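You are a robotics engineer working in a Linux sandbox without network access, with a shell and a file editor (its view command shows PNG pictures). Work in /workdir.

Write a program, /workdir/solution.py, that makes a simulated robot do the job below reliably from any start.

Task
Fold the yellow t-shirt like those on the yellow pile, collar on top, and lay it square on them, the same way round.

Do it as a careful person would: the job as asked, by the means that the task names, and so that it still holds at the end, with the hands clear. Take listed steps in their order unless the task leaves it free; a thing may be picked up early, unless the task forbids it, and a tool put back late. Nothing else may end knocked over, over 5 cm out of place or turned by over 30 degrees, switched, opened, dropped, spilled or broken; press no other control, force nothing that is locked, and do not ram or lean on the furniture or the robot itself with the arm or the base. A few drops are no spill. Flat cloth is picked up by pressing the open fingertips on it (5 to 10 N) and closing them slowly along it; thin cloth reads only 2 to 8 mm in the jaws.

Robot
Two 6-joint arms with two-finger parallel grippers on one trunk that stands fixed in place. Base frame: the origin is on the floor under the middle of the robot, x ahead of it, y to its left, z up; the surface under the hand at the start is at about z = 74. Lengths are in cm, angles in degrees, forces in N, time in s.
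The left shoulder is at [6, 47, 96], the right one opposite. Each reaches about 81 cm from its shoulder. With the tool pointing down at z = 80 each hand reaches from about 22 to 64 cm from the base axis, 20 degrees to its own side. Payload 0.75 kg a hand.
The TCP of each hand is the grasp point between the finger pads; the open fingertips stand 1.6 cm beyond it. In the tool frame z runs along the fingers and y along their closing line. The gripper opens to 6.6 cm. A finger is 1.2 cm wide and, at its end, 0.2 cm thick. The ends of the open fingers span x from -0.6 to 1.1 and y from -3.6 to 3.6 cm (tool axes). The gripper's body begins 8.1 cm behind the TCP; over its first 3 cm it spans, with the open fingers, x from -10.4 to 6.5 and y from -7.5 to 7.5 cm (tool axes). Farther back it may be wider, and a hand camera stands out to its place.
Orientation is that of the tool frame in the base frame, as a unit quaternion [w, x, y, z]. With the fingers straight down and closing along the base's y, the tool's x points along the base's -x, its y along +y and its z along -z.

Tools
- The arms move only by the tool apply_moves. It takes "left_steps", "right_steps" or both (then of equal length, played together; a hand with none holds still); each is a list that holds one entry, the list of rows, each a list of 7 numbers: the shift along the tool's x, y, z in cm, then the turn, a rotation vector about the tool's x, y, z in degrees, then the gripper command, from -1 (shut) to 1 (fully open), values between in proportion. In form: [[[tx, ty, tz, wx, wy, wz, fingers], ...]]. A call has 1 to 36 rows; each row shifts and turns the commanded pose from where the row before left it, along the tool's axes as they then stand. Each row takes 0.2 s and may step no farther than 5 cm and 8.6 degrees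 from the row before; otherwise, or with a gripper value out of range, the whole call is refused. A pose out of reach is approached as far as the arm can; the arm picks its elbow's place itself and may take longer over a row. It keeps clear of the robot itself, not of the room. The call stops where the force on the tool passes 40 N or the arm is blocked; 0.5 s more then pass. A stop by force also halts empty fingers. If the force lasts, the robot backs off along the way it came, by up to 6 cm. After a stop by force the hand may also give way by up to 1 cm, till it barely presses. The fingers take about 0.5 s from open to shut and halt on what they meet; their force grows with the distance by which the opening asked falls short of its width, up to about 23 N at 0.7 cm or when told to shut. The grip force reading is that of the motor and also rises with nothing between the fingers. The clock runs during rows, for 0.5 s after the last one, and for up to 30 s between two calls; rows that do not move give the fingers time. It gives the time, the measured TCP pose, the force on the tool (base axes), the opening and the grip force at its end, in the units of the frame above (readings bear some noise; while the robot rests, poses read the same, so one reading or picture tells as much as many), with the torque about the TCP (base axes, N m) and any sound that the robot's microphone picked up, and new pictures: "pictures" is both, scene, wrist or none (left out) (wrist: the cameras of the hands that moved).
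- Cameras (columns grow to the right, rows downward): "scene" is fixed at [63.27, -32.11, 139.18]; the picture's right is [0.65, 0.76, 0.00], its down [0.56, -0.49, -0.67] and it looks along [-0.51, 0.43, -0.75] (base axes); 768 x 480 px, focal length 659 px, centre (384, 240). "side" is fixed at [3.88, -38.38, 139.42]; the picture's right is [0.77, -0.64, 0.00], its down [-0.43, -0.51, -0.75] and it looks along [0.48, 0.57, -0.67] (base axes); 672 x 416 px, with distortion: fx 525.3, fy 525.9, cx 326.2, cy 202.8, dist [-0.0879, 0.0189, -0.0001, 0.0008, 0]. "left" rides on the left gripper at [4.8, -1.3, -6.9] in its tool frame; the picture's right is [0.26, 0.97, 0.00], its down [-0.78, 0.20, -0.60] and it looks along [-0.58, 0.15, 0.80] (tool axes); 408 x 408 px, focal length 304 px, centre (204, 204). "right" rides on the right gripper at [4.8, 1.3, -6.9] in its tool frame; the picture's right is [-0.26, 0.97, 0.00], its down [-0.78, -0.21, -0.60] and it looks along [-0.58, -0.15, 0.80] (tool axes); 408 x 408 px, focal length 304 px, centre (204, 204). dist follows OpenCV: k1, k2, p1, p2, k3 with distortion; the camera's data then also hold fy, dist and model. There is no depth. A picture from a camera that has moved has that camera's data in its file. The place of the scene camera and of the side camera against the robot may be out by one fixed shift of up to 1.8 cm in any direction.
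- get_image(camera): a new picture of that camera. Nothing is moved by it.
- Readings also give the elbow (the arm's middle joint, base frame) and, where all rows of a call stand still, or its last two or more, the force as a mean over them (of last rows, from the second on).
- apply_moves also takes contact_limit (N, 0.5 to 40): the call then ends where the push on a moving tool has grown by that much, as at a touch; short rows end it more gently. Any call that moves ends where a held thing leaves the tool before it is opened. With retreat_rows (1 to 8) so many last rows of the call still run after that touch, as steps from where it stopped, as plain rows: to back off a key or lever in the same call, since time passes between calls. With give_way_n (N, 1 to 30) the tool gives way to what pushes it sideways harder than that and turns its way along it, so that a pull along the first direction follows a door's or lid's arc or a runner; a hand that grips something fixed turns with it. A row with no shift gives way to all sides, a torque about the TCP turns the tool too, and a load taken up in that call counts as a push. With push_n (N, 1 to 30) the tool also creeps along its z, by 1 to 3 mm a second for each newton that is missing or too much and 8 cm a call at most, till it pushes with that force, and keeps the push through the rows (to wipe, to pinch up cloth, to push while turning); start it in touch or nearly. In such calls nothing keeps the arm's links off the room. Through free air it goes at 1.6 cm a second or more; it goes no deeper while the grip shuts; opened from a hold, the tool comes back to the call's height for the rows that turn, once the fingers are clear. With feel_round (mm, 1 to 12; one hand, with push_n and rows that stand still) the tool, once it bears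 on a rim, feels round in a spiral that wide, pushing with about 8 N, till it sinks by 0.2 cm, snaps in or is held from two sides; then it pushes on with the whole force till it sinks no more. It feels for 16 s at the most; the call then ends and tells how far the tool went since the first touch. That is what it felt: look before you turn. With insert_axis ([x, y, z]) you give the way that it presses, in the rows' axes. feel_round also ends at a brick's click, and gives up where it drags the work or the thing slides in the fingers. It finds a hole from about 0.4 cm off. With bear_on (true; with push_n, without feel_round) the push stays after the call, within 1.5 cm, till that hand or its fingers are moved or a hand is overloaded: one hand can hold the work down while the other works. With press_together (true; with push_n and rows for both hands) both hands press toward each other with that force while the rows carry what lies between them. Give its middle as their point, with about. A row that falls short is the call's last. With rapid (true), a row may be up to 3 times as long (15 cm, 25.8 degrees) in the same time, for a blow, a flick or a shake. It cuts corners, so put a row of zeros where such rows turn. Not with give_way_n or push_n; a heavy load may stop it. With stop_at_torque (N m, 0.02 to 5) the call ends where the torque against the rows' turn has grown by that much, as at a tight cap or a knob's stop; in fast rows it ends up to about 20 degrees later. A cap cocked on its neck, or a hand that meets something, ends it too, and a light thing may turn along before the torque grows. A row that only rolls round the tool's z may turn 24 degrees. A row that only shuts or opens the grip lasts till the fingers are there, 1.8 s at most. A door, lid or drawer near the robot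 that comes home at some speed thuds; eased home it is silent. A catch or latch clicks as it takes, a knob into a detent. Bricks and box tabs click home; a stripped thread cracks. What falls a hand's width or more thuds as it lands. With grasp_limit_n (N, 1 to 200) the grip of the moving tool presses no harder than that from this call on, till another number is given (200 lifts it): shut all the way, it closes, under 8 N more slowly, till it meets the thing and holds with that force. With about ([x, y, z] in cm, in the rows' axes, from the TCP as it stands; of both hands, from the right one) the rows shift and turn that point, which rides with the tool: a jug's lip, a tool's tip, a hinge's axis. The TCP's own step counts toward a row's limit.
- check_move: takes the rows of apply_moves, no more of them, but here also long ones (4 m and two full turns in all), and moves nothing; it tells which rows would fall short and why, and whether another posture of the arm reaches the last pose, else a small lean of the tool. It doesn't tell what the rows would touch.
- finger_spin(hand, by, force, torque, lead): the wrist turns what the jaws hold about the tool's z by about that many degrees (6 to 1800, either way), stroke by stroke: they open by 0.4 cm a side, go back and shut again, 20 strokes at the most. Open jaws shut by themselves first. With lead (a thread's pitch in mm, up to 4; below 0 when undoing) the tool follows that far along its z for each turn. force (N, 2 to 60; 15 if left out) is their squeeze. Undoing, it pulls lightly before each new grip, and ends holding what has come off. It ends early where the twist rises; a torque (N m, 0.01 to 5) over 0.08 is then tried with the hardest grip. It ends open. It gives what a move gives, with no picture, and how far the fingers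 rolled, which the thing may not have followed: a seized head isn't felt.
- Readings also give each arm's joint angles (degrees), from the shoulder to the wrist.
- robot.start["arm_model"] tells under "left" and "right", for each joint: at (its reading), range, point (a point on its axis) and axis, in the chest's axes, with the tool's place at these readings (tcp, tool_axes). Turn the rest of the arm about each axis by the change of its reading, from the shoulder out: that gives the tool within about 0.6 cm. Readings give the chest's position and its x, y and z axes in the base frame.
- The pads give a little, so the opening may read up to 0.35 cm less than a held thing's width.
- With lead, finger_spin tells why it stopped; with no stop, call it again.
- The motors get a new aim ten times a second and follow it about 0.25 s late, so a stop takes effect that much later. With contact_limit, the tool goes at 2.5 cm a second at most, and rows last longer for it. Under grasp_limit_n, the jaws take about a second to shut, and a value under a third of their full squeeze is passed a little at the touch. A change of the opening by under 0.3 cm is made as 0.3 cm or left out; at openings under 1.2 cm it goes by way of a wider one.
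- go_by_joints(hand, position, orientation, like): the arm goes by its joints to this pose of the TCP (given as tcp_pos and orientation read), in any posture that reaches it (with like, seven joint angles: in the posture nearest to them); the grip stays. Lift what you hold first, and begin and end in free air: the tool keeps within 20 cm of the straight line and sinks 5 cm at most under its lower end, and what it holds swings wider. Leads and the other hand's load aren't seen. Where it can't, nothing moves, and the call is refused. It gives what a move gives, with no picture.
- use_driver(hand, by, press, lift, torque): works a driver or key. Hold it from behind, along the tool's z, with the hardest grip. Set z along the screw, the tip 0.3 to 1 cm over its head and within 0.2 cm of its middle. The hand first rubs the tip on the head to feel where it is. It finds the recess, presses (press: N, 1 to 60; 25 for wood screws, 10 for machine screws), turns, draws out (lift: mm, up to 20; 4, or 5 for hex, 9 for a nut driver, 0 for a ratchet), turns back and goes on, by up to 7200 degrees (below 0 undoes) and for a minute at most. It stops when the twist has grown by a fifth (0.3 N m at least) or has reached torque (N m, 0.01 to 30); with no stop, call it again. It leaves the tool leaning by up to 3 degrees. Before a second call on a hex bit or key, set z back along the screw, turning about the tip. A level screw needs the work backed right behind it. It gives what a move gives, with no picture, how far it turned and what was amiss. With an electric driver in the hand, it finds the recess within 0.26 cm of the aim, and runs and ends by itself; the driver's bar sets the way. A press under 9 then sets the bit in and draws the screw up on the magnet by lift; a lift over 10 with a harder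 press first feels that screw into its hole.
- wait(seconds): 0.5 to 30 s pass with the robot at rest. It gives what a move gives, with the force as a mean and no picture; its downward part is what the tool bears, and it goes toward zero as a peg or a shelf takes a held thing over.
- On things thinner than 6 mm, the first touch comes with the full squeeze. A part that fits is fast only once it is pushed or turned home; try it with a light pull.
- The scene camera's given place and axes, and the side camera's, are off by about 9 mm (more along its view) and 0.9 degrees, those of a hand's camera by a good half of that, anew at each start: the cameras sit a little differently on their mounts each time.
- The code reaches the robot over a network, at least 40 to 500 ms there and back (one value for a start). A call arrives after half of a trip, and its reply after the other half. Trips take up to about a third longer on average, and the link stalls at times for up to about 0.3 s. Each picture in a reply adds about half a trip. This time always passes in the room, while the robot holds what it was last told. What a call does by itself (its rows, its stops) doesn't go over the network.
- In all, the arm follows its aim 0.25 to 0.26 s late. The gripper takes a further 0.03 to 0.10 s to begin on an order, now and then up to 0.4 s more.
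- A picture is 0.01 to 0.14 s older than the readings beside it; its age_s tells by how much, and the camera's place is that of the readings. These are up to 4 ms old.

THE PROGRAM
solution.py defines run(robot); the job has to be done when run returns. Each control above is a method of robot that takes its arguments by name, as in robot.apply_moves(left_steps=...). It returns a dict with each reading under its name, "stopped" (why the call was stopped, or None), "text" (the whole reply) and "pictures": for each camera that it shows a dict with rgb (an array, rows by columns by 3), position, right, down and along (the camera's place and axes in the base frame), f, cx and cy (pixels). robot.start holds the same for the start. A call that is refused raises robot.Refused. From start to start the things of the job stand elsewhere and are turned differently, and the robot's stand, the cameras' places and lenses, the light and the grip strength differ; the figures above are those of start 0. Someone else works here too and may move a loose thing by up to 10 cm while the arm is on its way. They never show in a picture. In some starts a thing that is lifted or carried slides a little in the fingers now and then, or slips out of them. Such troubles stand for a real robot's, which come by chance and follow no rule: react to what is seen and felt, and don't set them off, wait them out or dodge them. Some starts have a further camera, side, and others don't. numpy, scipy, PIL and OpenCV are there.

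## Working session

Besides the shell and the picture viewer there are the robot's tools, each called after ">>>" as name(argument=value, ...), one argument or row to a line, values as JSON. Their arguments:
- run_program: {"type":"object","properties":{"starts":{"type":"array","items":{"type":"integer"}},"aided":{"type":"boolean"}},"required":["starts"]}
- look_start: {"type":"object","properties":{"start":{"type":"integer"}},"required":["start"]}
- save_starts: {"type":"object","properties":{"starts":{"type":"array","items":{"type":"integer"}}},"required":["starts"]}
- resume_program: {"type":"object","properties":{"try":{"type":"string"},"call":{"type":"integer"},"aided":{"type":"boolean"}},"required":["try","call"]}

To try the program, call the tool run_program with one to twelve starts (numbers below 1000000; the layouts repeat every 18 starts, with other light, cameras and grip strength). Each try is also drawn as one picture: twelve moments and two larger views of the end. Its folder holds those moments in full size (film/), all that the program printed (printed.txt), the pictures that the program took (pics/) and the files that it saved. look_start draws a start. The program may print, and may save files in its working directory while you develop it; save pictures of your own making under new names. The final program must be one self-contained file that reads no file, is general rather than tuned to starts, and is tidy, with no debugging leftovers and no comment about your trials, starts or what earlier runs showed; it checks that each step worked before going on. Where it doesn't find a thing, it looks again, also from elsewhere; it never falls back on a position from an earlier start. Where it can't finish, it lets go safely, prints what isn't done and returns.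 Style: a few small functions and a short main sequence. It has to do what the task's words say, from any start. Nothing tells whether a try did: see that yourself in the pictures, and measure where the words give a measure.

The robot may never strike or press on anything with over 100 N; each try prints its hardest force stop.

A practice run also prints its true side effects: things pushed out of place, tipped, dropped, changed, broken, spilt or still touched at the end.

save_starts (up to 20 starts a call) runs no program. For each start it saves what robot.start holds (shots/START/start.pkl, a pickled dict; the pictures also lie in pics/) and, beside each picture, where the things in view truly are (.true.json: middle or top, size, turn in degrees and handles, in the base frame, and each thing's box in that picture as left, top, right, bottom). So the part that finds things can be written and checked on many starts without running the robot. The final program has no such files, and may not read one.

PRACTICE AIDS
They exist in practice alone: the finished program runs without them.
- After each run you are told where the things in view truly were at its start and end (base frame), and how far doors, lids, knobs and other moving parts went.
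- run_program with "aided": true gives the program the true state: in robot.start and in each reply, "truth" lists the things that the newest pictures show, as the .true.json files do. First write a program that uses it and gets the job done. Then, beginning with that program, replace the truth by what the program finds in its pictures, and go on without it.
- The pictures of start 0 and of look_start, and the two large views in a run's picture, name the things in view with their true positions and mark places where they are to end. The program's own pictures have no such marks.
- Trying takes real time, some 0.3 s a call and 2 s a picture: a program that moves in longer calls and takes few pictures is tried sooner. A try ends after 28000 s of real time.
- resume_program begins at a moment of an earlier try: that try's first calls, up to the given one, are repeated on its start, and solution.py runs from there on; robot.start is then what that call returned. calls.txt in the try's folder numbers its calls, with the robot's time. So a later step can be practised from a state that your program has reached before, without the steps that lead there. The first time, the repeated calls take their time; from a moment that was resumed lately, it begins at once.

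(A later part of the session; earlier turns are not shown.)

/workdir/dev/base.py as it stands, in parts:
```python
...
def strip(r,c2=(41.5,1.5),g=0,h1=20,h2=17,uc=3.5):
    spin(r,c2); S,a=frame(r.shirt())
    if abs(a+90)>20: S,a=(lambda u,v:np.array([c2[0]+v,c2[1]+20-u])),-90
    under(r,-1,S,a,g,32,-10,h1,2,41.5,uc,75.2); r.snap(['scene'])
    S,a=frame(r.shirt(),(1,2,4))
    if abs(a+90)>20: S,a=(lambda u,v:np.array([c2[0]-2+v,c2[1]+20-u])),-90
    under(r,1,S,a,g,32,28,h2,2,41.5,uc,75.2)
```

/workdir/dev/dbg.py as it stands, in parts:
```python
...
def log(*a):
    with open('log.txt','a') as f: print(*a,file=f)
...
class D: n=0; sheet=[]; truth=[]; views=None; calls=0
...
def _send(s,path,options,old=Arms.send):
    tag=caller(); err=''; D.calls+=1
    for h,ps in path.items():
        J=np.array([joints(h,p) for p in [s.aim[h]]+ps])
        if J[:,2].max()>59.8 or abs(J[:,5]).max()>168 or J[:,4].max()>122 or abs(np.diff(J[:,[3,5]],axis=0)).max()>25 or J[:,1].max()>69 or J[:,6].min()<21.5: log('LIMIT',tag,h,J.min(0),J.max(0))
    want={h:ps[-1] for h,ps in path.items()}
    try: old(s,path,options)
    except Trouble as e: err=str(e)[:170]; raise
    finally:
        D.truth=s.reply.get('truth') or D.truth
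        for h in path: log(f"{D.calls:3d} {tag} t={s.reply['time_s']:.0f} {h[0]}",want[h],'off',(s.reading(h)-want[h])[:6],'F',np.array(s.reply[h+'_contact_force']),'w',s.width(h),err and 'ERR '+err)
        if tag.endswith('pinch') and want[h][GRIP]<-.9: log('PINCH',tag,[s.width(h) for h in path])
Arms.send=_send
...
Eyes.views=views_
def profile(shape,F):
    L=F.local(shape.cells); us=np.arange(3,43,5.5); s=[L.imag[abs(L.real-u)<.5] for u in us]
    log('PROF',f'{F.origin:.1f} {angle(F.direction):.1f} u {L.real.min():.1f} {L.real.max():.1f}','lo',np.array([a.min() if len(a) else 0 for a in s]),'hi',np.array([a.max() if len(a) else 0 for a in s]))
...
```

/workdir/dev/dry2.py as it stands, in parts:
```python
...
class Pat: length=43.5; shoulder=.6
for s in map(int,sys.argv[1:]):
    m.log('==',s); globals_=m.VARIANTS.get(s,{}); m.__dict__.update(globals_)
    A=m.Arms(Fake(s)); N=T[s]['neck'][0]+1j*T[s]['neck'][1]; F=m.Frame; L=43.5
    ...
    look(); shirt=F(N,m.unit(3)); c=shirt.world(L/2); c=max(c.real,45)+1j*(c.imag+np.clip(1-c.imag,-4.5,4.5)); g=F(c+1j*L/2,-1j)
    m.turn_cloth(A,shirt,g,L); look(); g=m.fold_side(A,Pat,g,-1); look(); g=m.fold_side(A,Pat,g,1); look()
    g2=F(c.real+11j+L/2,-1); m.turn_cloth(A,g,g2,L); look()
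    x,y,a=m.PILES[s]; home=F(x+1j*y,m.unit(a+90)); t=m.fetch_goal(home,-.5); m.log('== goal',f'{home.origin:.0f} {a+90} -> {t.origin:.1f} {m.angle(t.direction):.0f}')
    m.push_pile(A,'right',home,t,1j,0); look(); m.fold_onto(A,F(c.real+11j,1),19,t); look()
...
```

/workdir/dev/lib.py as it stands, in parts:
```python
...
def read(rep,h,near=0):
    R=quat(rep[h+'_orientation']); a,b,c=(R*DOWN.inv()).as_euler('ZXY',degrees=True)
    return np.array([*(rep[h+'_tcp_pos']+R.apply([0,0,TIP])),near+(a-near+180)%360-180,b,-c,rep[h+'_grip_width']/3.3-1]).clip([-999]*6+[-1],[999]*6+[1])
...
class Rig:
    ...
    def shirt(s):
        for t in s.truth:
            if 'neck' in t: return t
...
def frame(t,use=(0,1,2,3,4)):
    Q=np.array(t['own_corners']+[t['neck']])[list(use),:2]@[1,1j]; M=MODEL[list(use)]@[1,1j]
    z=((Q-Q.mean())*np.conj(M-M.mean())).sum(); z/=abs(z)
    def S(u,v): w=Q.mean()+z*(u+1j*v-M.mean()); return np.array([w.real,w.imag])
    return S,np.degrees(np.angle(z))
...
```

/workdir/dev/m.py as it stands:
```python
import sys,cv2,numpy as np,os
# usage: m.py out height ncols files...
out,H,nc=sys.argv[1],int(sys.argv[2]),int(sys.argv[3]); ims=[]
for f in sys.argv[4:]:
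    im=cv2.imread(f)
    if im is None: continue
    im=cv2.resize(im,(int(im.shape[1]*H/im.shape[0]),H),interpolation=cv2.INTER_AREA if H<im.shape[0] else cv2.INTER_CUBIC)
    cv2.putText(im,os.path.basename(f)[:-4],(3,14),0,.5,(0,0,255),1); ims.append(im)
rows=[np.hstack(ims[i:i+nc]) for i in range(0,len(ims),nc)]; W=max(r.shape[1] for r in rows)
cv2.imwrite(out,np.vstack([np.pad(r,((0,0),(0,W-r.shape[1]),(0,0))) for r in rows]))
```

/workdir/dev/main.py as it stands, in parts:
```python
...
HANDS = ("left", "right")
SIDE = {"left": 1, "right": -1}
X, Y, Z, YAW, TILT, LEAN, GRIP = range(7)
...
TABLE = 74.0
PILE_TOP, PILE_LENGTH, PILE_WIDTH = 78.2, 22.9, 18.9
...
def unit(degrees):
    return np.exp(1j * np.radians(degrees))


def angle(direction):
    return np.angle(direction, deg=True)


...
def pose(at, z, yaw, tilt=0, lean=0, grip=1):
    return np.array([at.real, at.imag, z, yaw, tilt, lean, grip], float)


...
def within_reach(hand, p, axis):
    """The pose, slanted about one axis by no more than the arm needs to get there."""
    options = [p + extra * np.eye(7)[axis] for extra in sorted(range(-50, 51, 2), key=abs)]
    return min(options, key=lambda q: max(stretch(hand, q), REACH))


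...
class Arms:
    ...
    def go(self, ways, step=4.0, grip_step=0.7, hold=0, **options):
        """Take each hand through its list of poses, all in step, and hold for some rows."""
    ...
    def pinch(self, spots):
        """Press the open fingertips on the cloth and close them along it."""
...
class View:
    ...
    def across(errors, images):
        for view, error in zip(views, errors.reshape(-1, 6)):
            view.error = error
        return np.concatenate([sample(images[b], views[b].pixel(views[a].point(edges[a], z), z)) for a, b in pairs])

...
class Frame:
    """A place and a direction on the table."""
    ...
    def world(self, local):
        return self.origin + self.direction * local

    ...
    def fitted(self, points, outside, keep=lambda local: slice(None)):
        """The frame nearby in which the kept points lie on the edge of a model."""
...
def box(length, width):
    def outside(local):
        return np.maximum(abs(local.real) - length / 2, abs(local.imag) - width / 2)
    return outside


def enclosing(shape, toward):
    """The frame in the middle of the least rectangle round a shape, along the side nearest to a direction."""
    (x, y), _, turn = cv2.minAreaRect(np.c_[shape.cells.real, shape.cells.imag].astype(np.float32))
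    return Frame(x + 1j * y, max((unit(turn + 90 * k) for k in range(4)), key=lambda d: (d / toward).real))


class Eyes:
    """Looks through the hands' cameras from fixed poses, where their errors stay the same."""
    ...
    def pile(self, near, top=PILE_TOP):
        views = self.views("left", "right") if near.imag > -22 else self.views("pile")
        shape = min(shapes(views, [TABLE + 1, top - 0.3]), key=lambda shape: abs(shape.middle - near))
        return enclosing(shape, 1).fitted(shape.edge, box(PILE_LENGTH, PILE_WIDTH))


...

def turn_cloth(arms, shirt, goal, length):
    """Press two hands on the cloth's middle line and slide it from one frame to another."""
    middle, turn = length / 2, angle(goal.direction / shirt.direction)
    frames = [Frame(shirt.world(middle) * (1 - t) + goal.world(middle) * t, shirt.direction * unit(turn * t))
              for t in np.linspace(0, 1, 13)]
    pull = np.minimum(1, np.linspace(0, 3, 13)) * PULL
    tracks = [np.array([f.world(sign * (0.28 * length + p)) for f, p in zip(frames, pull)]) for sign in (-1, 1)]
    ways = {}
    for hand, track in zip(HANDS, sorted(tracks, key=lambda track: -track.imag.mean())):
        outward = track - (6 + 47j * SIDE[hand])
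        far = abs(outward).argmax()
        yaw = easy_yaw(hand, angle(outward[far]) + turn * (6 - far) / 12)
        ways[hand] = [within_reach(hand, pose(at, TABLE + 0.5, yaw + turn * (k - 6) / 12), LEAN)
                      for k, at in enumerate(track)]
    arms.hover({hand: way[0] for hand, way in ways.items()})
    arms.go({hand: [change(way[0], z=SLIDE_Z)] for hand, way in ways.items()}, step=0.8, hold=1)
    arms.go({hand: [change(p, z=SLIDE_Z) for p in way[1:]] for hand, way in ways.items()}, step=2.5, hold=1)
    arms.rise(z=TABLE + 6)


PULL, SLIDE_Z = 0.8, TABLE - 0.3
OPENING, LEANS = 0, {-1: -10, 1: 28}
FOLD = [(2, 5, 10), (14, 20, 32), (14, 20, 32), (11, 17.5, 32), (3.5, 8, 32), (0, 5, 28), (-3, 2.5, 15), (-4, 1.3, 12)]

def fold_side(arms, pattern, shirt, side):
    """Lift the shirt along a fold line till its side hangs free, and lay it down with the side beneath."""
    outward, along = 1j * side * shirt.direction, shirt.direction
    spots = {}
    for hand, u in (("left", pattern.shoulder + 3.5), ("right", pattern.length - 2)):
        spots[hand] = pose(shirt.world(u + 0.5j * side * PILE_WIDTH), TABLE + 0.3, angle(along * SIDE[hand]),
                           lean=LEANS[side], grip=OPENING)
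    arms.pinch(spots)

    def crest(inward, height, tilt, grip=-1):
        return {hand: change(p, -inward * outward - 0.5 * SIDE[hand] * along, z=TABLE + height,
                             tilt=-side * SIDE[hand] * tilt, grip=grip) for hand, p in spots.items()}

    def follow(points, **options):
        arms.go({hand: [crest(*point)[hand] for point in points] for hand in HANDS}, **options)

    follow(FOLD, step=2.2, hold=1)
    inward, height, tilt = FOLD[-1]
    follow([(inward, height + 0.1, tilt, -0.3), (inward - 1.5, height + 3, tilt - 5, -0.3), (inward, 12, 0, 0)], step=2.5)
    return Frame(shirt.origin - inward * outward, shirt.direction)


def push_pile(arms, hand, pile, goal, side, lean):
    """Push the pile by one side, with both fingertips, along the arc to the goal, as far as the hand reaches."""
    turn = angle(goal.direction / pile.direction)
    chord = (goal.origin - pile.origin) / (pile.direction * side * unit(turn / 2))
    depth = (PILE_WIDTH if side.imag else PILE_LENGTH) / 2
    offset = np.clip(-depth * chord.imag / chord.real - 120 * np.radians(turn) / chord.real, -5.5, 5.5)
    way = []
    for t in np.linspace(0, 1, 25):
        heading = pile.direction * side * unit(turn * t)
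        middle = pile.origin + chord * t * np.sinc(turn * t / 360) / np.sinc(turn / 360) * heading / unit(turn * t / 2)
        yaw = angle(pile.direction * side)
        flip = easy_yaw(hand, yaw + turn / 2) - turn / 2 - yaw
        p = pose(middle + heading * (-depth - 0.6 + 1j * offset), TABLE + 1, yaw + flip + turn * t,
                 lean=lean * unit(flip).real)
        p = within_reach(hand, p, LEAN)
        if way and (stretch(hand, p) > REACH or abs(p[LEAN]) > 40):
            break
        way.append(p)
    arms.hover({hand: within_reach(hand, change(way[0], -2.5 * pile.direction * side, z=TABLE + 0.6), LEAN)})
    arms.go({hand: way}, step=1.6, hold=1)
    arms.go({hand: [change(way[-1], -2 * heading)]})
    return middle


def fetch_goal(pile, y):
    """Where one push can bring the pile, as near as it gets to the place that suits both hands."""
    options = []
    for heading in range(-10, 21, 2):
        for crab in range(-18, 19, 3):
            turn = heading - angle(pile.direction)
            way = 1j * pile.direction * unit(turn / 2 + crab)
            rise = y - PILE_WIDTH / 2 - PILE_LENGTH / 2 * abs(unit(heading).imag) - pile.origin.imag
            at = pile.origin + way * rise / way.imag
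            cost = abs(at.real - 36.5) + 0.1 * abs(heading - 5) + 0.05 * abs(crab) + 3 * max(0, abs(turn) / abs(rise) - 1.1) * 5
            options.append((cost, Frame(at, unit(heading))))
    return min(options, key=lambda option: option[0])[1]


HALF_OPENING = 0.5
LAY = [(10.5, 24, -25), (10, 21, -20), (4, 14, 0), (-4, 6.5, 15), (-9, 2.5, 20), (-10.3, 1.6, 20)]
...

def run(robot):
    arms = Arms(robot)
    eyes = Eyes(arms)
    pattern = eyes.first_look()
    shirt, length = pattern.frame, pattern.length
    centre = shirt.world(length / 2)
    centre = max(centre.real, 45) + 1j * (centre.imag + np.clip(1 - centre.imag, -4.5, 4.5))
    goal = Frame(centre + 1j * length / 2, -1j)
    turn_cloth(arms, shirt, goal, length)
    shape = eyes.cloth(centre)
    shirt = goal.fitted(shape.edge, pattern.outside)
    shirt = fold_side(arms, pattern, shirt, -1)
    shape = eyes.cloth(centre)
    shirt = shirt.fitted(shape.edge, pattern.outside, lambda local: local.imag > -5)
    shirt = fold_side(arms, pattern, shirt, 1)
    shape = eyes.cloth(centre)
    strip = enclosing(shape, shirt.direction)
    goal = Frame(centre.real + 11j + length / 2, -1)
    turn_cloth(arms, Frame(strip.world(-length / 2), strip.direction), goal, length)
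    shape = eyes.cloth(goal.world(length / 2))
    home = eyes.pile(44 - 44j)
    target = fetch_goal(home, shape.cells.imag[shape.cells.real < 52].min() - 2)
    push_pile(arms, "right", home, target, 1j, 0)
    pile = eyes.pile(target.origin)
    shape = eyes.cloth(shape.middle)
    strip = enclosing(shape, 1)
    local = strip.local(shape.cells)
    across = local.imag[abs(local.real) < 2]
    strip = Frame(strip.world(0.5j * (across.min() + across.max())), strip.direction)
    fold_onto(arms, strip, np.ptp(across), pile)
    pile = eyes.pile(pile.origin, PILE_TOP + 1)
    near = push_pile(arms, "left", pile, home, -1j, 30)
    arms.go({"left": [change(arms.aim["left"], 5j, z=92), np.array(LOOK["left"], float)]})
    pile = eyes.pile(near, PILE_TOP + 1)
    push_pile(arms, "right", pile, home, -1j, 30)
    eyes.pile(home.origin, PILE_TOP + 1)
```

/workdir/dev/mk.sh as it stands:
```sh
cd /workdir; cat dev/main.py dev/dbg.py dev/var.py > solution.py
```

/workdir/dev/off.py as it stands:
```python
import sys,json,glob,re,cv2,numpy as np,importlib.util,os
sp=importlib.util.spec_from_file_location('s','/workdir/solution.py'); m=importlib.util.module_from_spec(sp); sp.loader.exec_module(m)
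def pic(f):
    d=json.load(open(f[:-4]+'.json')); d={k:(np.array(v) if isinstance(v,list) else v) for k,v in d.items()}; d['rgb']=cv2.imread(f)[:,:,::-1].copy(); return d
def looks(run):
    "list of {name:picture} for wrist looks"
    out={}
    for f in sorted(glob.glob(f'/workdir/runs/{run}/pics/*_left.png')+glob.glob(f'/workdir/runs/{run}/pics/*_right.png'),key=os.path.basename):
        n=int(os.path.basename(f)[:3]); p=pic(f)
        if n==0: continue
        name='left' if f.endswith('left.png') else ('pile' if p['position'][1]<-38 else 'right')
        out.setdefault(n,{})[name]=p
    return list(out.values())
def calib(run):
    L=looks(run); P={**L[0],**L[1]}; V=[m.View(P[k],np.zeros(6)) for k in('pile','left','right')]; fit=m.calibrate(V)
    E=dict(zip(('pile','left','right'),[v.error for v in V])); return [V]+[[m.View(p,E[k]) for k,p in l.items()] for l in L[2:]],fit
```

View /tmp/a.png

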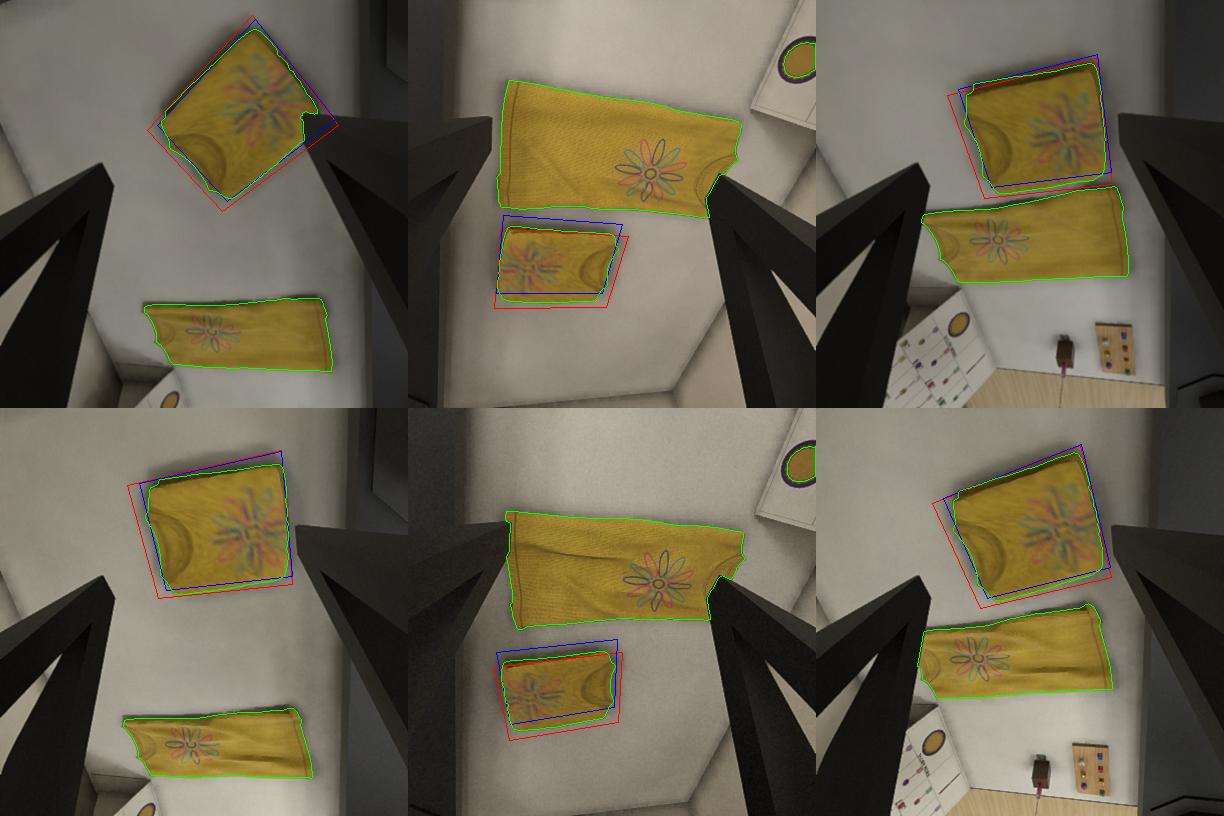

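```bash
cd /workdir
python3 - <<'E'
s=open('dev/main.py').read()
s=s.replace("return enclosing(shape, 1).fitted(shape.edge, box(PILE_LENGTH, PILE_WIDTH))","return enclosing(shape, 1)")
a=s.index('def turn_cloth'); b=s.index('    ways = {}\n',a)
s=s[:a]+'''def turn_cloth(arms, shirt, goal, spots):
    """Press two hands on the cloth at two of its own points and slide it from one frame to another."""
    middle, turn = np.mean(spots), angle(goal.direction / shirt.direction)
    frames = [Frame(shirt.world(middle) * (1 - t) + goal.world(middle) * t, shirt.direction * unit(turn * t))
              for t in np.linspace(0, 1, 13)]
    spread = 1 + np.minimum(1, np.linspace(0, 3, 13)) * PULL / abs(spots[0] - middle)
    tracks = [np.array([f.world((spot - middle) * k) for f, k in zip(frames, spread)]) for spot in spots]
'''+s[b:]
s=s.replace("PULL, SLIDE_Z = 0.8, TABLE - 0.3","PULL, SLIDE_Z = 0.8, TABLE - 0.3\nSPOTS, STRIP_SPOTS, HALF, STRIP_Y = (5.5 + 8j, 37 - 8.5j), (8, 35 + 2j), 8.5, 13")
s=s.replace("0.5j * side * PILE_WIDTH), TABLE","1j * side * HALF), TABLE")
s=s.replace("FOLD = [(2, 5, 10), (14, 20, 32), (14, 20, 32), (11, 17.5, 32), (3.5, 8, 32), (0, 5, 28), (-3, 2.5, 15), (-4, 1.3, 12)]",
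 "FOLD = [(2, 5, 10), (14, 18.5, 32), (14, 18.5, 32), (11, 16, 32), (4, 8, 30), (0.5, 4, 24), (-1.5, 1.3, 14)]")
s=s.replace("turn_cloth(arms, shirt, goal, length)","turn_cloth(arms, shirt, goal, SPOTS)").replace("strip.direction), goal, length)","strip.direction), goal, STRIP_SPOTS)").replace("centre.real + 11j","centre.real + STRIP_Y * 1j")
s=s.replace('''        p = within_reach(hand, p, LEAN)
        if way''','''        p = within_reach(hand, p, LEAN)
        p[Z] += abs(unit(p[LEAN]).imag)
        if way''').replace("-2.5 * pile.direction * side, z=TABLE + 0.6)","-2.5 * pile.direction * side, z=way[0][Z] - 0.4)")
s=s.replace("rise = y - PILE_WIDTH / 2 - PILE_LENGTH / 2","rise = y - 8.75 - PILE_LENGTH / 2")
s=s.replace("range(-10, 21, 2)","range(-10, 15, 2)")
a=s.index('HALF_OPENING = 0.5'); b=s.index('def run(robot)')
s=s[:a]+'''HALF_OPENING, INSET, TENSION, LAY_STEP, HALF_LEANS = 0.5, 1.8, 0.4, 1.6, (16, 26)
LAY = [(10.5, 24, -25), (10, 21, -20), (4, 14, 0), (-4, 6.5, 15), (-9, 2.5, 20), (-10.3, 1.6, 20)]


def fold_onto(arms, strip, width, pile):
    """Pick the strip up across its middle, so that the halves hang together, and lay it down on the pile."""
    leans = dict(zip(HANDS, HALF_LEANS))

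    def crest(frame, forward, z, tilt, grip=-1, half=width / 2 - INSET + TENSION):
        poses = {hand: pose(frame.world(forward + 1j * SIDE[hand] * half), z, angle(frame.direction) - 90 * SIDE[hand],
                            -SIDE[hand] * tilt, leans[hand], grip) for hand in HANDS}
        return {hand: within_reach(hand, p, LEAN) for hand, p in poses.items()}

    def follow(points, **options):
        arms.go({hand: [crest(*point)[hand] for point in points] for hand in HANDS}, **options, **SNAP)

    arms.pinch(crest(strip, 0, TABLE + 0.6, 0, HALF_OPENING, width / 2 - INSET))
    follow([(strip, 0, TABLE + 5, 0), (strip, 0, TABLE + 17, -8)], step=2.5)
    follow([(strip, 0, PILE_TOP + 25, -20)], step=2.5)
    follow([(pile, LAY[0][0], PILE_TOP + 25, LAY[0][2])], step=LAY_STEP, hold=4)
    follow([(pile, forward, PILE_TOP + z, tilt) for forward, z, tilt in LAY[:3]], step=LAY_STEP)
    follow([(pile, forward, PILE_TOP + z, tilt) for forward, z, tilt in LAY[3:]], step=LAY_STEP, hold=1)
    forward, z, tilt = LAY[-1]
    follow([(pile, forward, PILE_TOP + z + 0.1, tilt, -0.2), (pile, forward - 1, PILE_TOP + z + 3, tilt, -0.2),
            (pile, forward + 1, PILE_TOP + 12, 0, -0.2)], step=2.5)


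SNAP = dict(pictures="both")


'''+s[b:]
s=s.replace("strip = Frame(strip.world(0.5j * (across.min() + across.max())), strip.direction)","strip = Frame(strip.world(-1 + 0.5j * (across.min() + across.max())), strip.direction)")
open('dev/main.py','w').write(s)
s=open('dev/dbg.py').read()
s=s.replace("        if tag.endswith('pinch')","""        if options.get('pictures')=='both': log('SNAP',D.calls,[(t['neck'],t['own_corners']) for t in s.reply.get('truth',[]) if 'neck' in t])
        if tag.endswith('pinch')""")
s=s.replace("def profile(","""def _pile(s,near,top=PILE_TOP,old=Eyes.pile):
    F=old(s,near,top); log('PILE',f'{F.origin:.1f} {angle(F.direction):.1f}'); return F
Eyes.pile=_pile
def profile(""")
open('dev/dbg.py','w').write(s)
s=open('dev/dry2.py').read()
s=s.replace("m.turn_cloth(A,shirt,g,L)","m.turn_cloth(A,shirt,g,m.SPOTS)").replace("m.turn_cloth(A,g,g2,L)","m.turn_cloth(A,g,g2,m.STRIP_SPOTS)").replace("c.real+11j","c.real+m.STRIP_Y*1j").replace("fetch_goal(home,-.5)","fetch_goal(home,m.STRIP_Y-11)").replace(",19,t)",",17.5,t)")
s=s.replace("for s in map(","base=dict(m.__dict__)\nfor s in map(").replace("m.__dict__.update(globals_)","m.__dict__.update(base); m.__dict__.update(globals_)")
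open('dev/dry2.py','w').write(s)
E
cat > dev/var.py <<'E'
VARIANTS={2:dict(HALF=7.8,HALF_LEANS=(20,28)),7:dict(HALF=7.8,HALF_LEANS=(20,28),LAY_STEP=3),3:dict(LAY_STEP=3),0:dict(TENSION=1),14:dict(INSET=1,TENSION=0),12:dict(INSET=2.8,HALF_LEANS=(22,28))}
E
sh dev/mk.sh; python3 dev/dry2.py 0 2 3 7 8 12 13 14
```

```text
== 0
== goal 37-46j 33 -> 36.2-7.9j 6
== mid 34.5-28.4j
== 2
== goal 34-44j 15 -> 36.4-7.1j 2
== mid 34.1-27.0j
== 3
== goal 45-45j -23 -> 36.6-9.1j 12
== mid 42.2-22.0j
== 7
== goal 46-45j 19 -> 36.3-7.5j 4
== mid 39.5-25.0j
== 8
== goal 40-42j -30 -> 36.8-7.5j 4
== mid 40.3-20.3j
== 12
== goal 42-41j 8 -> 36.3-7.5j 4
== mid 38.6-24.4j
== 13
== goal 36-38j 32 -> 36.3-7.1j 2
== mid 34.3-28.8j
== 14
== goal 37-39j 2 -> 36.6-7.9j 6
== mid 37.1-24.6j
```

```bash
cd /workdir && sed -i 's/1.6, (16, 26)/1.6, (19, 27)/' dev/main.py && sed -i 's/(20,28)/(24,30)/g; s/(22,28)/(26,30)/' dev/var.py && sh dev/mk.sh
```

```text
(no output)
```

>>> run_program(
  starts=[0,2,3,7,8,12,13,14],
  aided=true,
)

```text
start 0: the program ran to its end; ended at 180 s after 59 calls; force stops 1, the hardest at 40 N; side effects: club pile was pushed out of place; club tee is still touched; picture: runs/012_start0/film.png
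truly, at the start (base frame, cm): yellow t-shirt middle [42.2, -7.2, 74.2], its own corners (two of the hem, then the upper outer ends) [[66.1, -22.8, 74.2], [64.6, 10.4, 74.2], [29.6, 17.4, 74.3], [31.9, -33.0, 74.3]], the middle of its top edge [21.9, -8.2, 74.2], 100% lying open; folded yellow t-shirt middle [37.2, -45.5, 77.1], turned -57.0 degrees; letter cube middle [26.1, 32.8, 75.6], turned -86.0 degrees; round bead middle [30.5, 35.2, 75.7], turned -74.0 degrees; folded yellow t-shirt middle [37.5, -46.6, 75.0], turned -59.0 degrees; beadable pen middle [40.8, 40.0, 83.0], turned -90.0 degrees; letter cube middle [26.1, 37.6, 75.6], turned -90.0 degrees; end ball middle [30.5, 40.0, 75.7], turned -90.0 degrees; pin board middle [28.3, 40.0, 74.7], turned -90.0 degrees; letter cube middle [26.1, 42.4, 75.6], turned -94.0 degrees; round bead middle [30.5, 44.8, 75.7], turned -82.0 degrees; letter cube middle [26.1, 47.2, 75.6], turned -98.0 degrees
truly, at the end (base frame, cm): yellow t-shirt middle [33.7, -17.2, 78.9], its own corners (two of the hem, then the upper outer ends) [[40.3, -7.2, 78.9], [42.1, -26.1, 74.2], [41.6, -16.6, 78.6], [41.0, -11.3, 78.5]], the middle of its top edge [45.5, -15.1, 78.3], 34% lying open; folded yellow t-shirt middle [35.5, -16.1, 77.1], turned -78.0 degrees; letter cube middle [26.1, 32.8, 75.6], turned -86.0 degrees; round bead middle [30.5, 35.2, 75.7], turned -74.0 degrees; letter cube middle [26.1, 37.6, 75.6], turned -90.0 degrees

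start 2: the program ran to its end; ended at 168 s after 59 calls; force stops 1, the hardest at 40 N; side effects: club pile was pushed out of place; club tee is still touched; picture: runs/012_start2/film.png
truly, at the start (base frame, cm): yellow t-shirt middle [41.7, 2.0, 74.2], its own corners (two of the hem, then the upper outer ends) [[65.7, -13.4, 74.2], [63.9, 19.8, 74.2], [28.9, 26.6, 74.3], [31.5, -23.8, 74.3]], the middle of its top edge [21.4, 0.9, 74.2], 100% lying open; letter cube middle [26.1, 37.8, 75.6], turned -86.0 degrees; round bead middle [30.5, 40.2, 75.7], turned -74.0 degrees; beadable pen middle [40.8, 45.0, 83.0], turned -90.0 degrees; folded yellow t-shirt middle [34.1, -44.0, 77.1], turned -75.0 degrees; letter cube middle [26.1, 42.6, 75.6], turned -90.0 degrees; end ball middle [30.5, 45.0, 75.7], turned -90.0 degrees; folded yellow t-shirt middle [34.3, -44.3, 75.0], turned -77.0 degrees; pin board middle [28.3, 45.0, 74.7], turned -90.0 degrees; letter cube middle [26.1, 47.4, 75.6], turned -94.0 degrees; round bead middle [30.5, 49.8, 75.7], turned -82.0 degrees
truly, at the end (base frame, cm): yellow t-shirt middle [34.1, -10.1, 79.4], its own corners (two of the hem, then the upper outer ends) [[40.0, -2.6, 78.5], [42.6, -15.6, 78.4], [42.7, -6.8, 78.3], [41.5, -8.1, 78.3]], the middle of its top edge [45.9, -9.8, 78.3], 30% lying open; folded yellow t-shirt middle [36.5, -10.0, 77.1], turned -88.0 degrees; folded yellow t-shirt middle [36.4, -10.4, 75.0], turned -86.0 degrees; letter cube middle [26.1, 37.8, 75.6], turned -86.0 degrees; round bead middle [30.5, 40.2, 75.7], turned -74.0 degrees; letter cube middle [26.1, 42.6, 75.6], turned -90.0 degrees; end ball middle [30.5, 45.0, 75.7], turned -90.0 degrees

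start 3: the program ran to its end; ended at 175 s after 60 calls; force stops 1, the hardest at 40 N; side effects: club pile was pushed out of place; club tee is still touched; picture: runs/012_start3/film.png
truly, at the start (base frame, cm): yellow t-shirt middle [41.7, -3.0, 74.2], its own corners (two of the hem, then the upper outer ends) [[65.7, -18.5, 74.2], [63.9, 14.8, 74.2], [28.9, 21.6, 74.3], [31.5, -28.8, 74.3]], the middle of its top edge [21.4, -4.1, 74.2], 100% lying open; folded yellow t-shirt middle [44.6, -45.1, 77.1], turned -113.0 degrees; folded yellow t-shirt middle [44.0, -45.3, 75.0], turned -115.0 degrees; letter cube middle [26.1, 32.8, 75.6], turned -86.0 degrees; round bead middle [30.5, 35.2, 75.7], turned -74.0 degrees; letter cube middle [26.1, 37.6, 75.6], turned -90.0 degrees; beadable pen middle [40.8, 40.0, 83.0], turned -90.0 degrees; end ball middle [30.5, 40.0, 75.7], turned -90.0 degrees; pin board middle [28.3, 40.0, 74.7], turned -90.0 degrees
truly, at the end (base frame, cm): yellow t-shirt middle [36.7, -10.6, 79.2], its own corners (two of the hem, then the upper outer ends) [[40.6, -1.9, 78.9], [45.5, -13.3, 79.1], [42.8, -7.7, 78.3], [41.6, 0.1, 79.0]], the middle of its top edge [48.6, -8.4, 78.3], 33% lying open; folded yellow t-shirt middle [38.0, -8.8, 77.1], turned -66.0 degrees; folded yellow t-shirt middle [39.2, -11.1, 75.0], turned -72.0 degrees; letter cube middle [26.1, 32.8, 75.6], turned -86.0 degrees; letter cube middle [26.1, 37.6, 75.6], turned -90.0 degrees; end ball middle [30.5, 40.0, 75.7], turned -90.0 degrees; pin board middle [28.3, 40.0, 74.7], turned -90.0 degrees; beadable pen middle [40.8, 40.0, 83.0], turned -90.0 degrees; letter cube middle [26.1, 42.4, 75.6], turned -94.0 degrees; round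 bead middle [30.5, 44.8, 75.7], turned -82.0 degrees

start 7: the program ran to its end; ended at 121 s after 45 calls; force stops 0; side effects: club pile was pushed out of place; picture: runs/012_start7/film.png
truly, at the start (base frame, cm): yellow t-shirt middle [41.7, 2.0, 74.2], its own corners (two of the hem, then the upper outer ends) [[65.7, -13.5, 74.2], [63.9, 19.8, 74.2], [28.9, 26.6, 74.3], [31.5, -23.8, 74.3]], the middle of its top edge [21.4, 0.9, 74.2], 100% lying open; beadable pen middle [40.8, 45.0, 83.0], turned -90.0 degrees; end ball middle [30.5, 45.0, 75.7], turned -90.0 degrees; pin board middle [28.3, 45.0, 74.7], turned -90.0 degrees; round bead middle [30.5, 49.8, 75.7], turned -82.0 degrees; leaflet middle [74.2, 41.5, 87.3], turned -90.0 degrees; letter cube middle [26.1, 52.2, 75.6], turned -98.0 degrees
truly, at the end (base frame, cm): yellow t-shirt middle [46.9, 16.8, 75.4], its own corners (two of the hem, then the upper outer ends) [[25.5, 19.4, 74.2], [37.7, -3.2, 74.2], [61.6, 26.0, 74.3], [56.6, 22.6, 74.9]], the middle of its top edge [62.0, 20.1, 75.0], 42% lying open; folded yellow t-shirt middle [37.1, -14.3, 77.1], turned -89.0 degrees; round bead middle [30.5, 40.2, 75.7], turned -74.0 degrees; beadable pen middle [40.8, 45.0, 83.0], turned -90.0 degrees; folded yellow t-shirt middle [37.6, -15.3, 75.0], turned -92.0 degrees; end ball middle [30.5, 45.0, 75.7], turned -90.0 degrees; pin board middle [28.3, 45.0, 74.7], turned -90.0 degrees; letter cube middle [26.1, 47.4, 75.6], turned -94.0 degrees; round bead middle [30.5, 49.8, 75.7], turned -82.0 degrees; letter cube middle [26.1, 52.2, 75.6], turned -98.0 degrees; leaflet middle [74.2, 41.5, 87.3], turned -90.0 degrees

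start 8: the program ran to its end; ended at 191 s after 69 calls; force stops 0; side effects: club pile was pushed out of place; club tee is still touched; picture: runs/012_start8/film.png
truly, at the start (base frame, cm): yellow t-shirt middle [41.7, 2.0, 74.2], its own corners (two of the hem, then the upper outer ends) [[65.7, -13.5, 74.2], [63.9, 19.8, 74.2], [28.9, 26.6, 74.3], [31.5, -23.8, 74.3]], the middle of its top edge [21.4, 0.9, 74.2], 100% lying open; letter cube middle [26.1, 37.8, 75.6], turned -86.0 degrees; round bead middle [30.5, 40.2, 75.7], turned -74.0 degrees; letter cube middle [26.1, 42.6, 75.6], turned -90.0 degrees
truly, at the end (base frame, cm): yellow t-shirt middle [30.0, -40.7, 78.7], its own corners (two of the hem, then the upper outer ends) [[41.9, -36.3, 78.7], [33.7, -51.6, 77.8], [35.5, -44.4, 78.7], [38.5, -42.2, 78.6]], the middle of its top edge [39.1, -47.7, 78.3], 32% lying open; folded yellow t-shirt middle [33.2, -38.9, 77.1], turned -124.0 degrees; folded yellow t-shirt middle [32.5, -38.9, 75.0], turned -123.0 degrees; letter cube middle [26.1, 37.8, 75.6], turned -86.0 degrees; round bead middle [30.5, 40.2, 75.7], turned -74.0 degrees; beadable pen middle [40.8, 45.0, 83.0], turned -90.0 degrees; letter cube middle [26.1, 42.6, 75.6], turned -90.0 degrees

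start 12: the program ran to its end; ended at 170 s after 59 calls; force stops 1, the hardest at 40 N; side effects: club pile was pushed out of place; club tee is still touched; picture: runs/012_start12/film.png
truly, at the start (base frame, cm): yellow t-shirt middle [41.7, 2.0, 74.2], its own corners (two of the hem, then the upper outer ends) [[65.7, -13.5, 74.2], [63.9, 19.8, 74.2], [28.9, 26.6, 74.3], [31.5, -23.8, 74.3]], the middle of its top edge [21.4, 0.9, 74.2], 100% lying open; letter cube middle [26.1, 37.8, 75.6], turned -86.0 degrees; round bead middle [30.5, 40.2, 75.7], turned -74.0 degrees; beadable pen middle [40.8, 45.0, 83.0], turned -90.0 degrees; letter cube middle [26.1, 42.6, 75.6], turned -90.0 degrees; folded yellow t-shirt middle [41.6, -41.2, 77.1], turned -82.0 degrees; pin board middle [28.3, 45.0, 74.7], turned -90.0 degrees; folded yellow t-shirt middle [41.8, -41.4, 75.0], turned -84.0 degrees; round bead middle [30.5, 49.8, 75.7], turned -82.0 degrees
truly, at the end (base frame, cm): yellow t-shirt middle [35.6, -10.1, 79.0], its own corners (two of the hem, then the upper outer ends) [[40.6, -2.6, 79.0], [43.1, -16.8, 79.3], [44.9, -7.8, 78.4], [43.2, -3.2, 78.3]], the middle of its top edge [47.8, -11.0, 78.3], 33% lying open; folded yellow t-shirt middle [37.8, -8.1, 77.1], turned -77.0 degrees; folded yellow t-shirt middle [38.0, -10.3, 75.0], turned -82.0 degrees; letter cube middle [26.1, 37.8, 75.6], turned -86.0 degrees; round bead middle [30.5, 40.2, 75.7], turned -74.0 degrees; letter cube middle [26.1, 42.6, 75.6], turned -90.0 degrees; pin board middle [28.3, 45.0, 74.7], turned -90.0 degrees; beadable pen middle [40.8, 45.0, 83.0], turned -90.0 degrees

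start 13: the program ran to its end; ended at 167 s after 59 calls; force stops 1, the hardest at 40 N; side effects: club pile was pushed out of place; club tee is still touched; picture: runs/012_start13/film.png
truly, at the start (base frame, cm): yellow t-shirt middle [41.7, 2.0, 74.2], its own corners (two of the hem, then the upper outer ends) [[65.7, -13.5, 74.2], [63.9, 19.8, 74.2], [28.9, 26.6, 74.3], [31.5, -23.8, 74.3]], the middle of its top edge [21.4, 0.9, 74.2], 100% lying open; folded yellow t-shirt middle [35.8, -37.7, 77.1], turned -58.0 degrees; folded yellow t-shirt middle [36.1, -38.9, 75.0], turned -61.0 degrees; letter cube middle [26.1, 37.8, 75.6], turned -86.0 degrees; round bead middle [30.5, 40.2, 75.7], turned -74.0 degrees; letter cube middle [26.1, 42.6, 75.6], turned -90.0 degrees
truly, at the end (base frame, cm): yellow t-shirt middle [33.9, -9.4, 79.2], its own corners (two of the hem, then the upper outer ends) [[42.3, -2.0, 78.9], [41.4, -17.4, 79.1], [42.1, -8.9, 79.0], [41.3, -7.5, 78.7]], the middle of its top edge [44.9, -9.4, 78.3], 31% lying open; folded yellow t-shirt middle [36.2, -8.5, 77.1], turned -91.0 degrees; folded yellow t-shirt middle [35.8, -9.3, 75.0], turned -92.0 degrees; letter cube middle [26.1, 37.8, 75.6], turned -86.0 degrees; round bead middle [30.5, 40.2, 75.7], turned -74.0 degrees; letter cube middle [26.1, 42.6, 75.6], turned -90.0 degrees; end ball middle [30.5, 45.0, 75.7], turned -90.0 degrees; pin board middle [28.3, 45.0, 74.7], turned -90.0 degrees; beadable pen middle [40.8, 45.0, 83.0], turned -90.0 degrees

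start 14: the program ran to its end; ended at 166 s after 59 calls; force stops 1, the hardest at 40 N; side effects: club pile was pushed out of place; club tee is still touched; picture: runs/012_start14/film.png
truly, at the start (base frame, cm): yellow t-shirt middle [41.7, 2.0, 74.2], its own corners (two of the hem, then the upper outer ends) [[65.7, -13.5, 74.2], [63.9, 19.8, 74.2], [28.9, 26.6, 74.3], [31.5, -23.8, 74.3]], the middle of its top edge [21.4, 0.9, 74.2], 100% lying open; letter cube middle [26.1, 37.8, 75.6], turned -86.0 degrees; round bead middle [30.5, 40.2, 75.7], turned -74.0 degrees; beadable pen middle [40.8, 45.0, 83.0], turned -90.0 degrees; letter cube middle [26.1, 42.6, 75.6], turned -90.0 degrees; end ball middle [30.5, 45.0, 75.7], turned -90.0 degrees; pin board middle [28.3, 45.0, 74.7], turned -90.0 degrees; letter cube middle [26.1, 47.4, 75.6], turned -94.0 degrees; round bead middle [30.5, 49.8, 75.7], turned -82.0 degrees; letter cube middle [26.1, 52.2, 75.6], turned -98.0 degrees; folded yellow t-shirt middle [37.1, -38.7, 77.1], turned -88.0 degrees
truly, at the end (base frame, cm): yellow t-shirt middle [35.7, -9.1, 79.6], its own corners (two of the hem, then the upper outer ends) [[36.9, 1.8, 75.6], [41.6, -11.0, 78.6], [46.1, -15.2, 77.3], [41.3, -3.0, 78.2]], the middle of its top edge [46.9, -5.9, 78.3], 31% lying open; folded yellow t-shirt middle [35.3, -8.5, 77.1], turned -97.0 degrees; folded yellow t-shirt middle [37.4, -11.9, 75.0], turned -82.0 degrees; letter cube middle [26.1, 37.8, 75.6], turned -86.0 degrees; round bead middle [30.5, 40.2, 75.7], turned -74.0 degrees; letter cube middle [26.1, 42.6, 75.6], turned -90.0 degrees; end ball middle [30.5, 45.0, 75.7], turned -90.0 degrees; pin board middle [28.3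, 45.0, 74.7], turned -90.0 degrees; beadable pen middle [40.8, 45.0, 83.0], turned -90.0 degrees; letter cube middle [26.1, 47.4, 75.6], turned -94.0 degrees
```

```bash
cd /workdir; for s in 0 2 3 7 8 12 13 14; do echo == $s; grep -E "PINCH" runs/012_start$s/log.txt | cut -d'[' -f2 | tr '\n' ' '; echo; grep -E "ERR" runs/012_start$s/log.txt | head -1| cut -c1-210;  grep -E "LOOK (5|6) " runs/012_start$s/log.txt | cut -d'[' -f5,6|cut -c1-45|tr '\n' ' '; echo; grep SNAP runs/012_start$s/log.txt | sed -n '1p;3p' | cut -c1-150; done; python3 dev/m.py /tmp/a.png 200 5 runs/012_start{0,2,3,7,8,12,13,14}/L{03,04,05,08,10}.png
```

```text
== 0
0.7, 0.74] 0.31, 0.62] 0.74, 0.7] 
 59 push_pile t=180 l [ 31.5 -17.7  75.6 -67.7   0.   40.    1. ] off [  1.4  10.4  -1.1  -4.2  -0.3 -11.4] F [ 0.  -2.   4.1] w 6.55 ERR stopped in row 9 (left hand): the force on the tool passed its limit at 
39.6, -22.6, 74.1], [47.1, -23.4, 74.2]], 'to 23.8, 13.4, 74.2], [23.0, 6.9, 74.2]], 'top', 
SNAP 49 [([55.0, 15.0, 74.2], [[34.4, 17.0, 74.2], [33.5, 9.2, 74.2], [44.2, 17.7, 75.1], [42.1, 13.7, 74.1]])]
SNAP 51 [([46.0, -8.5, 80.6], [[43.2, -2.7, 82.6], [44.3, -20.3, 81.1], [44.1, -10.6, 83.3], [44.3, -7.2, 84.9]])]
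== 2
0.33, 0.33] 0.29, 0.62] 0.66, 0.66] 
 59 push_pile t=168 l [ 32.7 -17.1  75.6 -78.2   0.   40.    1. ] off [  1.7  16.5  -1.   -4.   -0.6 -11.1] F [ 1.7 -3.2  0.9] w 6.6 ERR stopped in row 5 (left hand): the force on the tool passed its limit at 4
40.7, -19.7, 74.2], [44.7, -20.7, 74.2]], 'to 24.0, 13.4, 74.2], [23.0, 9.8, 74.3]], 'top', 
SNAP 49 [([56.2, 11.2, 74.2], [[34.4, 15.0, 74.2], [33.7, 10.6, 74.1], [45.1, 15.9, 76.0], [43.6, 8.7, 74.1]])]
SNAP 51 [([48.4, -11.2, 80.7], [[43.9, -3.1, 83.0], [45.7, -15.6, 82.2], [45.9, -7.0, 82.7], [44.5, -8.7, 83.6]])]
== 3
0.29, 0.33] 0.31, 0.33] 0.64, 0.48] 
 60 push_pile t=174 l [ 41.1  -9.5  75.5 -83.7   0.   30.    1. ] off [-7.2 10.3 -0.5 12.6  0.  -1.7] F [ 0.9 -1.2  5.1] w 6.6 ERR stopped in row 4 (left hand): the force on the tool passed its limit at 40 N (t
42.5, -19.3, 74.2], [44.3, -20.2, 74.1]], 'to 23.7, 13.5, 74.2], [22.9, 11.8, 74.2]], 'top' 
SNAP 50 [([57.0, 12.9, 74.2], [[33.7, 15.3, 74.2], [33.3, 12.8, 74.1], [45.5, 14.4, 74.4], [47.0, 14.6, 74.1]])]
SNAP 52 [([50.2, -6.6, 79.7], [[45.5, -2.8, 83.0], [48.4, -11.8, 81.1], [46.2, -7.6, 81.3], [46.7, -1.3, 83.6]])]
== 7
0.32, 0.0] 0.25, 0.0] 
 45 fold_onto/pinch/hover t=121 l [ 42.7  19.1  78.6 -72.4   0.   24.    0.5] off [-0.3 -0.   2.1 -0.5 -0.1 -0.8] F [ 0.8 -1.1  0.7] w 5.06 ERR right hand out of reach, approached as far as the arm can: row 14 
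29.3, -4.2, 74.2], [59.0, -1.6, 74.2]], 'top' 25.5, 19.4, 74.2], [37.7, -3.2, 74.2]], 'top' 
== 8
0.37, 0.37] 0.31, 0.34] 0.85, 0.78] 
38.8, -19.1, 74.2], [45.9, -19.5, 74.2]], 'to 24.8, 15.2, 74.2], [24.3, 7.4, 74.2]], 'top', 
SNAP 49 [([57.0, 13.5, 74.2], [[35.9, 17.0, 74.2], [35.1, 8.2, 74.2], [45.9, 16.4, 75.1], [43.3, 13.2, 74.1]])]
SNAP 51 [([48.8, -10.1, 81.7], [[46.2, -2.0, 82.5], [47.2, -16.9, 82.0], [45.9, -10.0, 85.0], [45.8, -7.1, 85.1]])]
== 12
0.31, 0.61] 0.31, 0.48] 0.71, 0.75] 
 59 push_pile t=170 l [ 38.2 -13.8  75.6 -75.3   0.   36.    1. ] off [-4.5 15.1 -0.5  6.5 -1.  -7.1] F [ 1.8 -2.3  2.6] w 6.6 ERR stopped in row 4 (left hand): the force on the tool passed its limit at 40 N (t
40.8, -20.9, 74.2], [44.9, -20.9, 74.2]], 'to 23.6, 12.5, 74.5], [23.3, 11.1, 74.2]], 'top' 
SNAP 49 [([56.3, 11.5, 74.2], [[33.4, 15.7, 74.2], [33.8, 12.7, 74.1], [45.0, 14.5, 74.3], [47.4, 14.7, 74.8]])]
SNAP 51 [([48.5, -7.9, 79.2], [[45.0, -1.5, 83.8], [47.1, -14.8, 81.0], [46.3, -6.8, 80.4], [45.8, -3.1, 83.1]])]
== 13
0.3, 0.33] 0.26, 0.3] 0.41, 0.7] 
 59 push_pile t=167 l [ 29.8 -17.9  75.6 -68.7   0.   36.    1. ] off [  4.7  18.4  -0.7 -15.5  -0.7  -7.3] F [ 1.  -1.1 -0.4] w 6.59 ERR stopped in row 6 (left hand): the force on the tool passed its limit at 
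39.2, -19.1, 74.2], [43.9, -19.7, 74.1]], 'to 24.0, 14.8, 74.2], [23.1, 10.6, 74.1]], 'top' 
SNAP 49 [([55.8, 13.0, 74.2], [[34.3, 17.2, 74.2], [34.0, 11.2, 74.1], [46.4, 18.1, 76.3], [42.9, 12.1, 74.1]])]
SNAP 51 [([48.5, -6.7, 80.9], [[45.0, 0.0, 82.3], [45.0, -14.0, 81.6], [45.2, -6.5, 83.7], [44.7, -6.0, 85.7]])]
== 14
0.3, 0.34] 0.27, 0.19] 0.65, 0.23] 
 59 push_pile t=166 l [ 38.  -13.9  75.6 -79.6   0.   38.    1. ] off [-5.  16.6 -0.7 12.  -0.7 -9.4] F [ 0.6 -2.9  3.1] w 6.57 ERR stopped in row 5 (left hand): the force on the tool passed its limit at 40 N (
37.9, -19.6, 74.3], [43.0, -17.8, 74.2]], 'to 23.4, 15.6, 74.2], [25.5, 11.1, 74.2]], 'top' 
SNAP 49 [([56.7, 13.4, 74.2], [[32.4, 17.3, 74.2], [34.1, 12.5, 74.2], [50.2, 6.6, 74.1], [43.4, 12.4, 74.1]])]
SNAP 51 [([50.0, -5.2, 80.3], [[43.8, 3.9, 82.4], [43.2, -8.2, 83.5], [47.5, -14.0, 82.1], [46.4, -1.9, 84.1]])][ WARN:0@0.081] global loadsave.cpp:275 findDecoder imread_('runs/012_start7/L10.png'): can't open/read file: check file path/integrity
```

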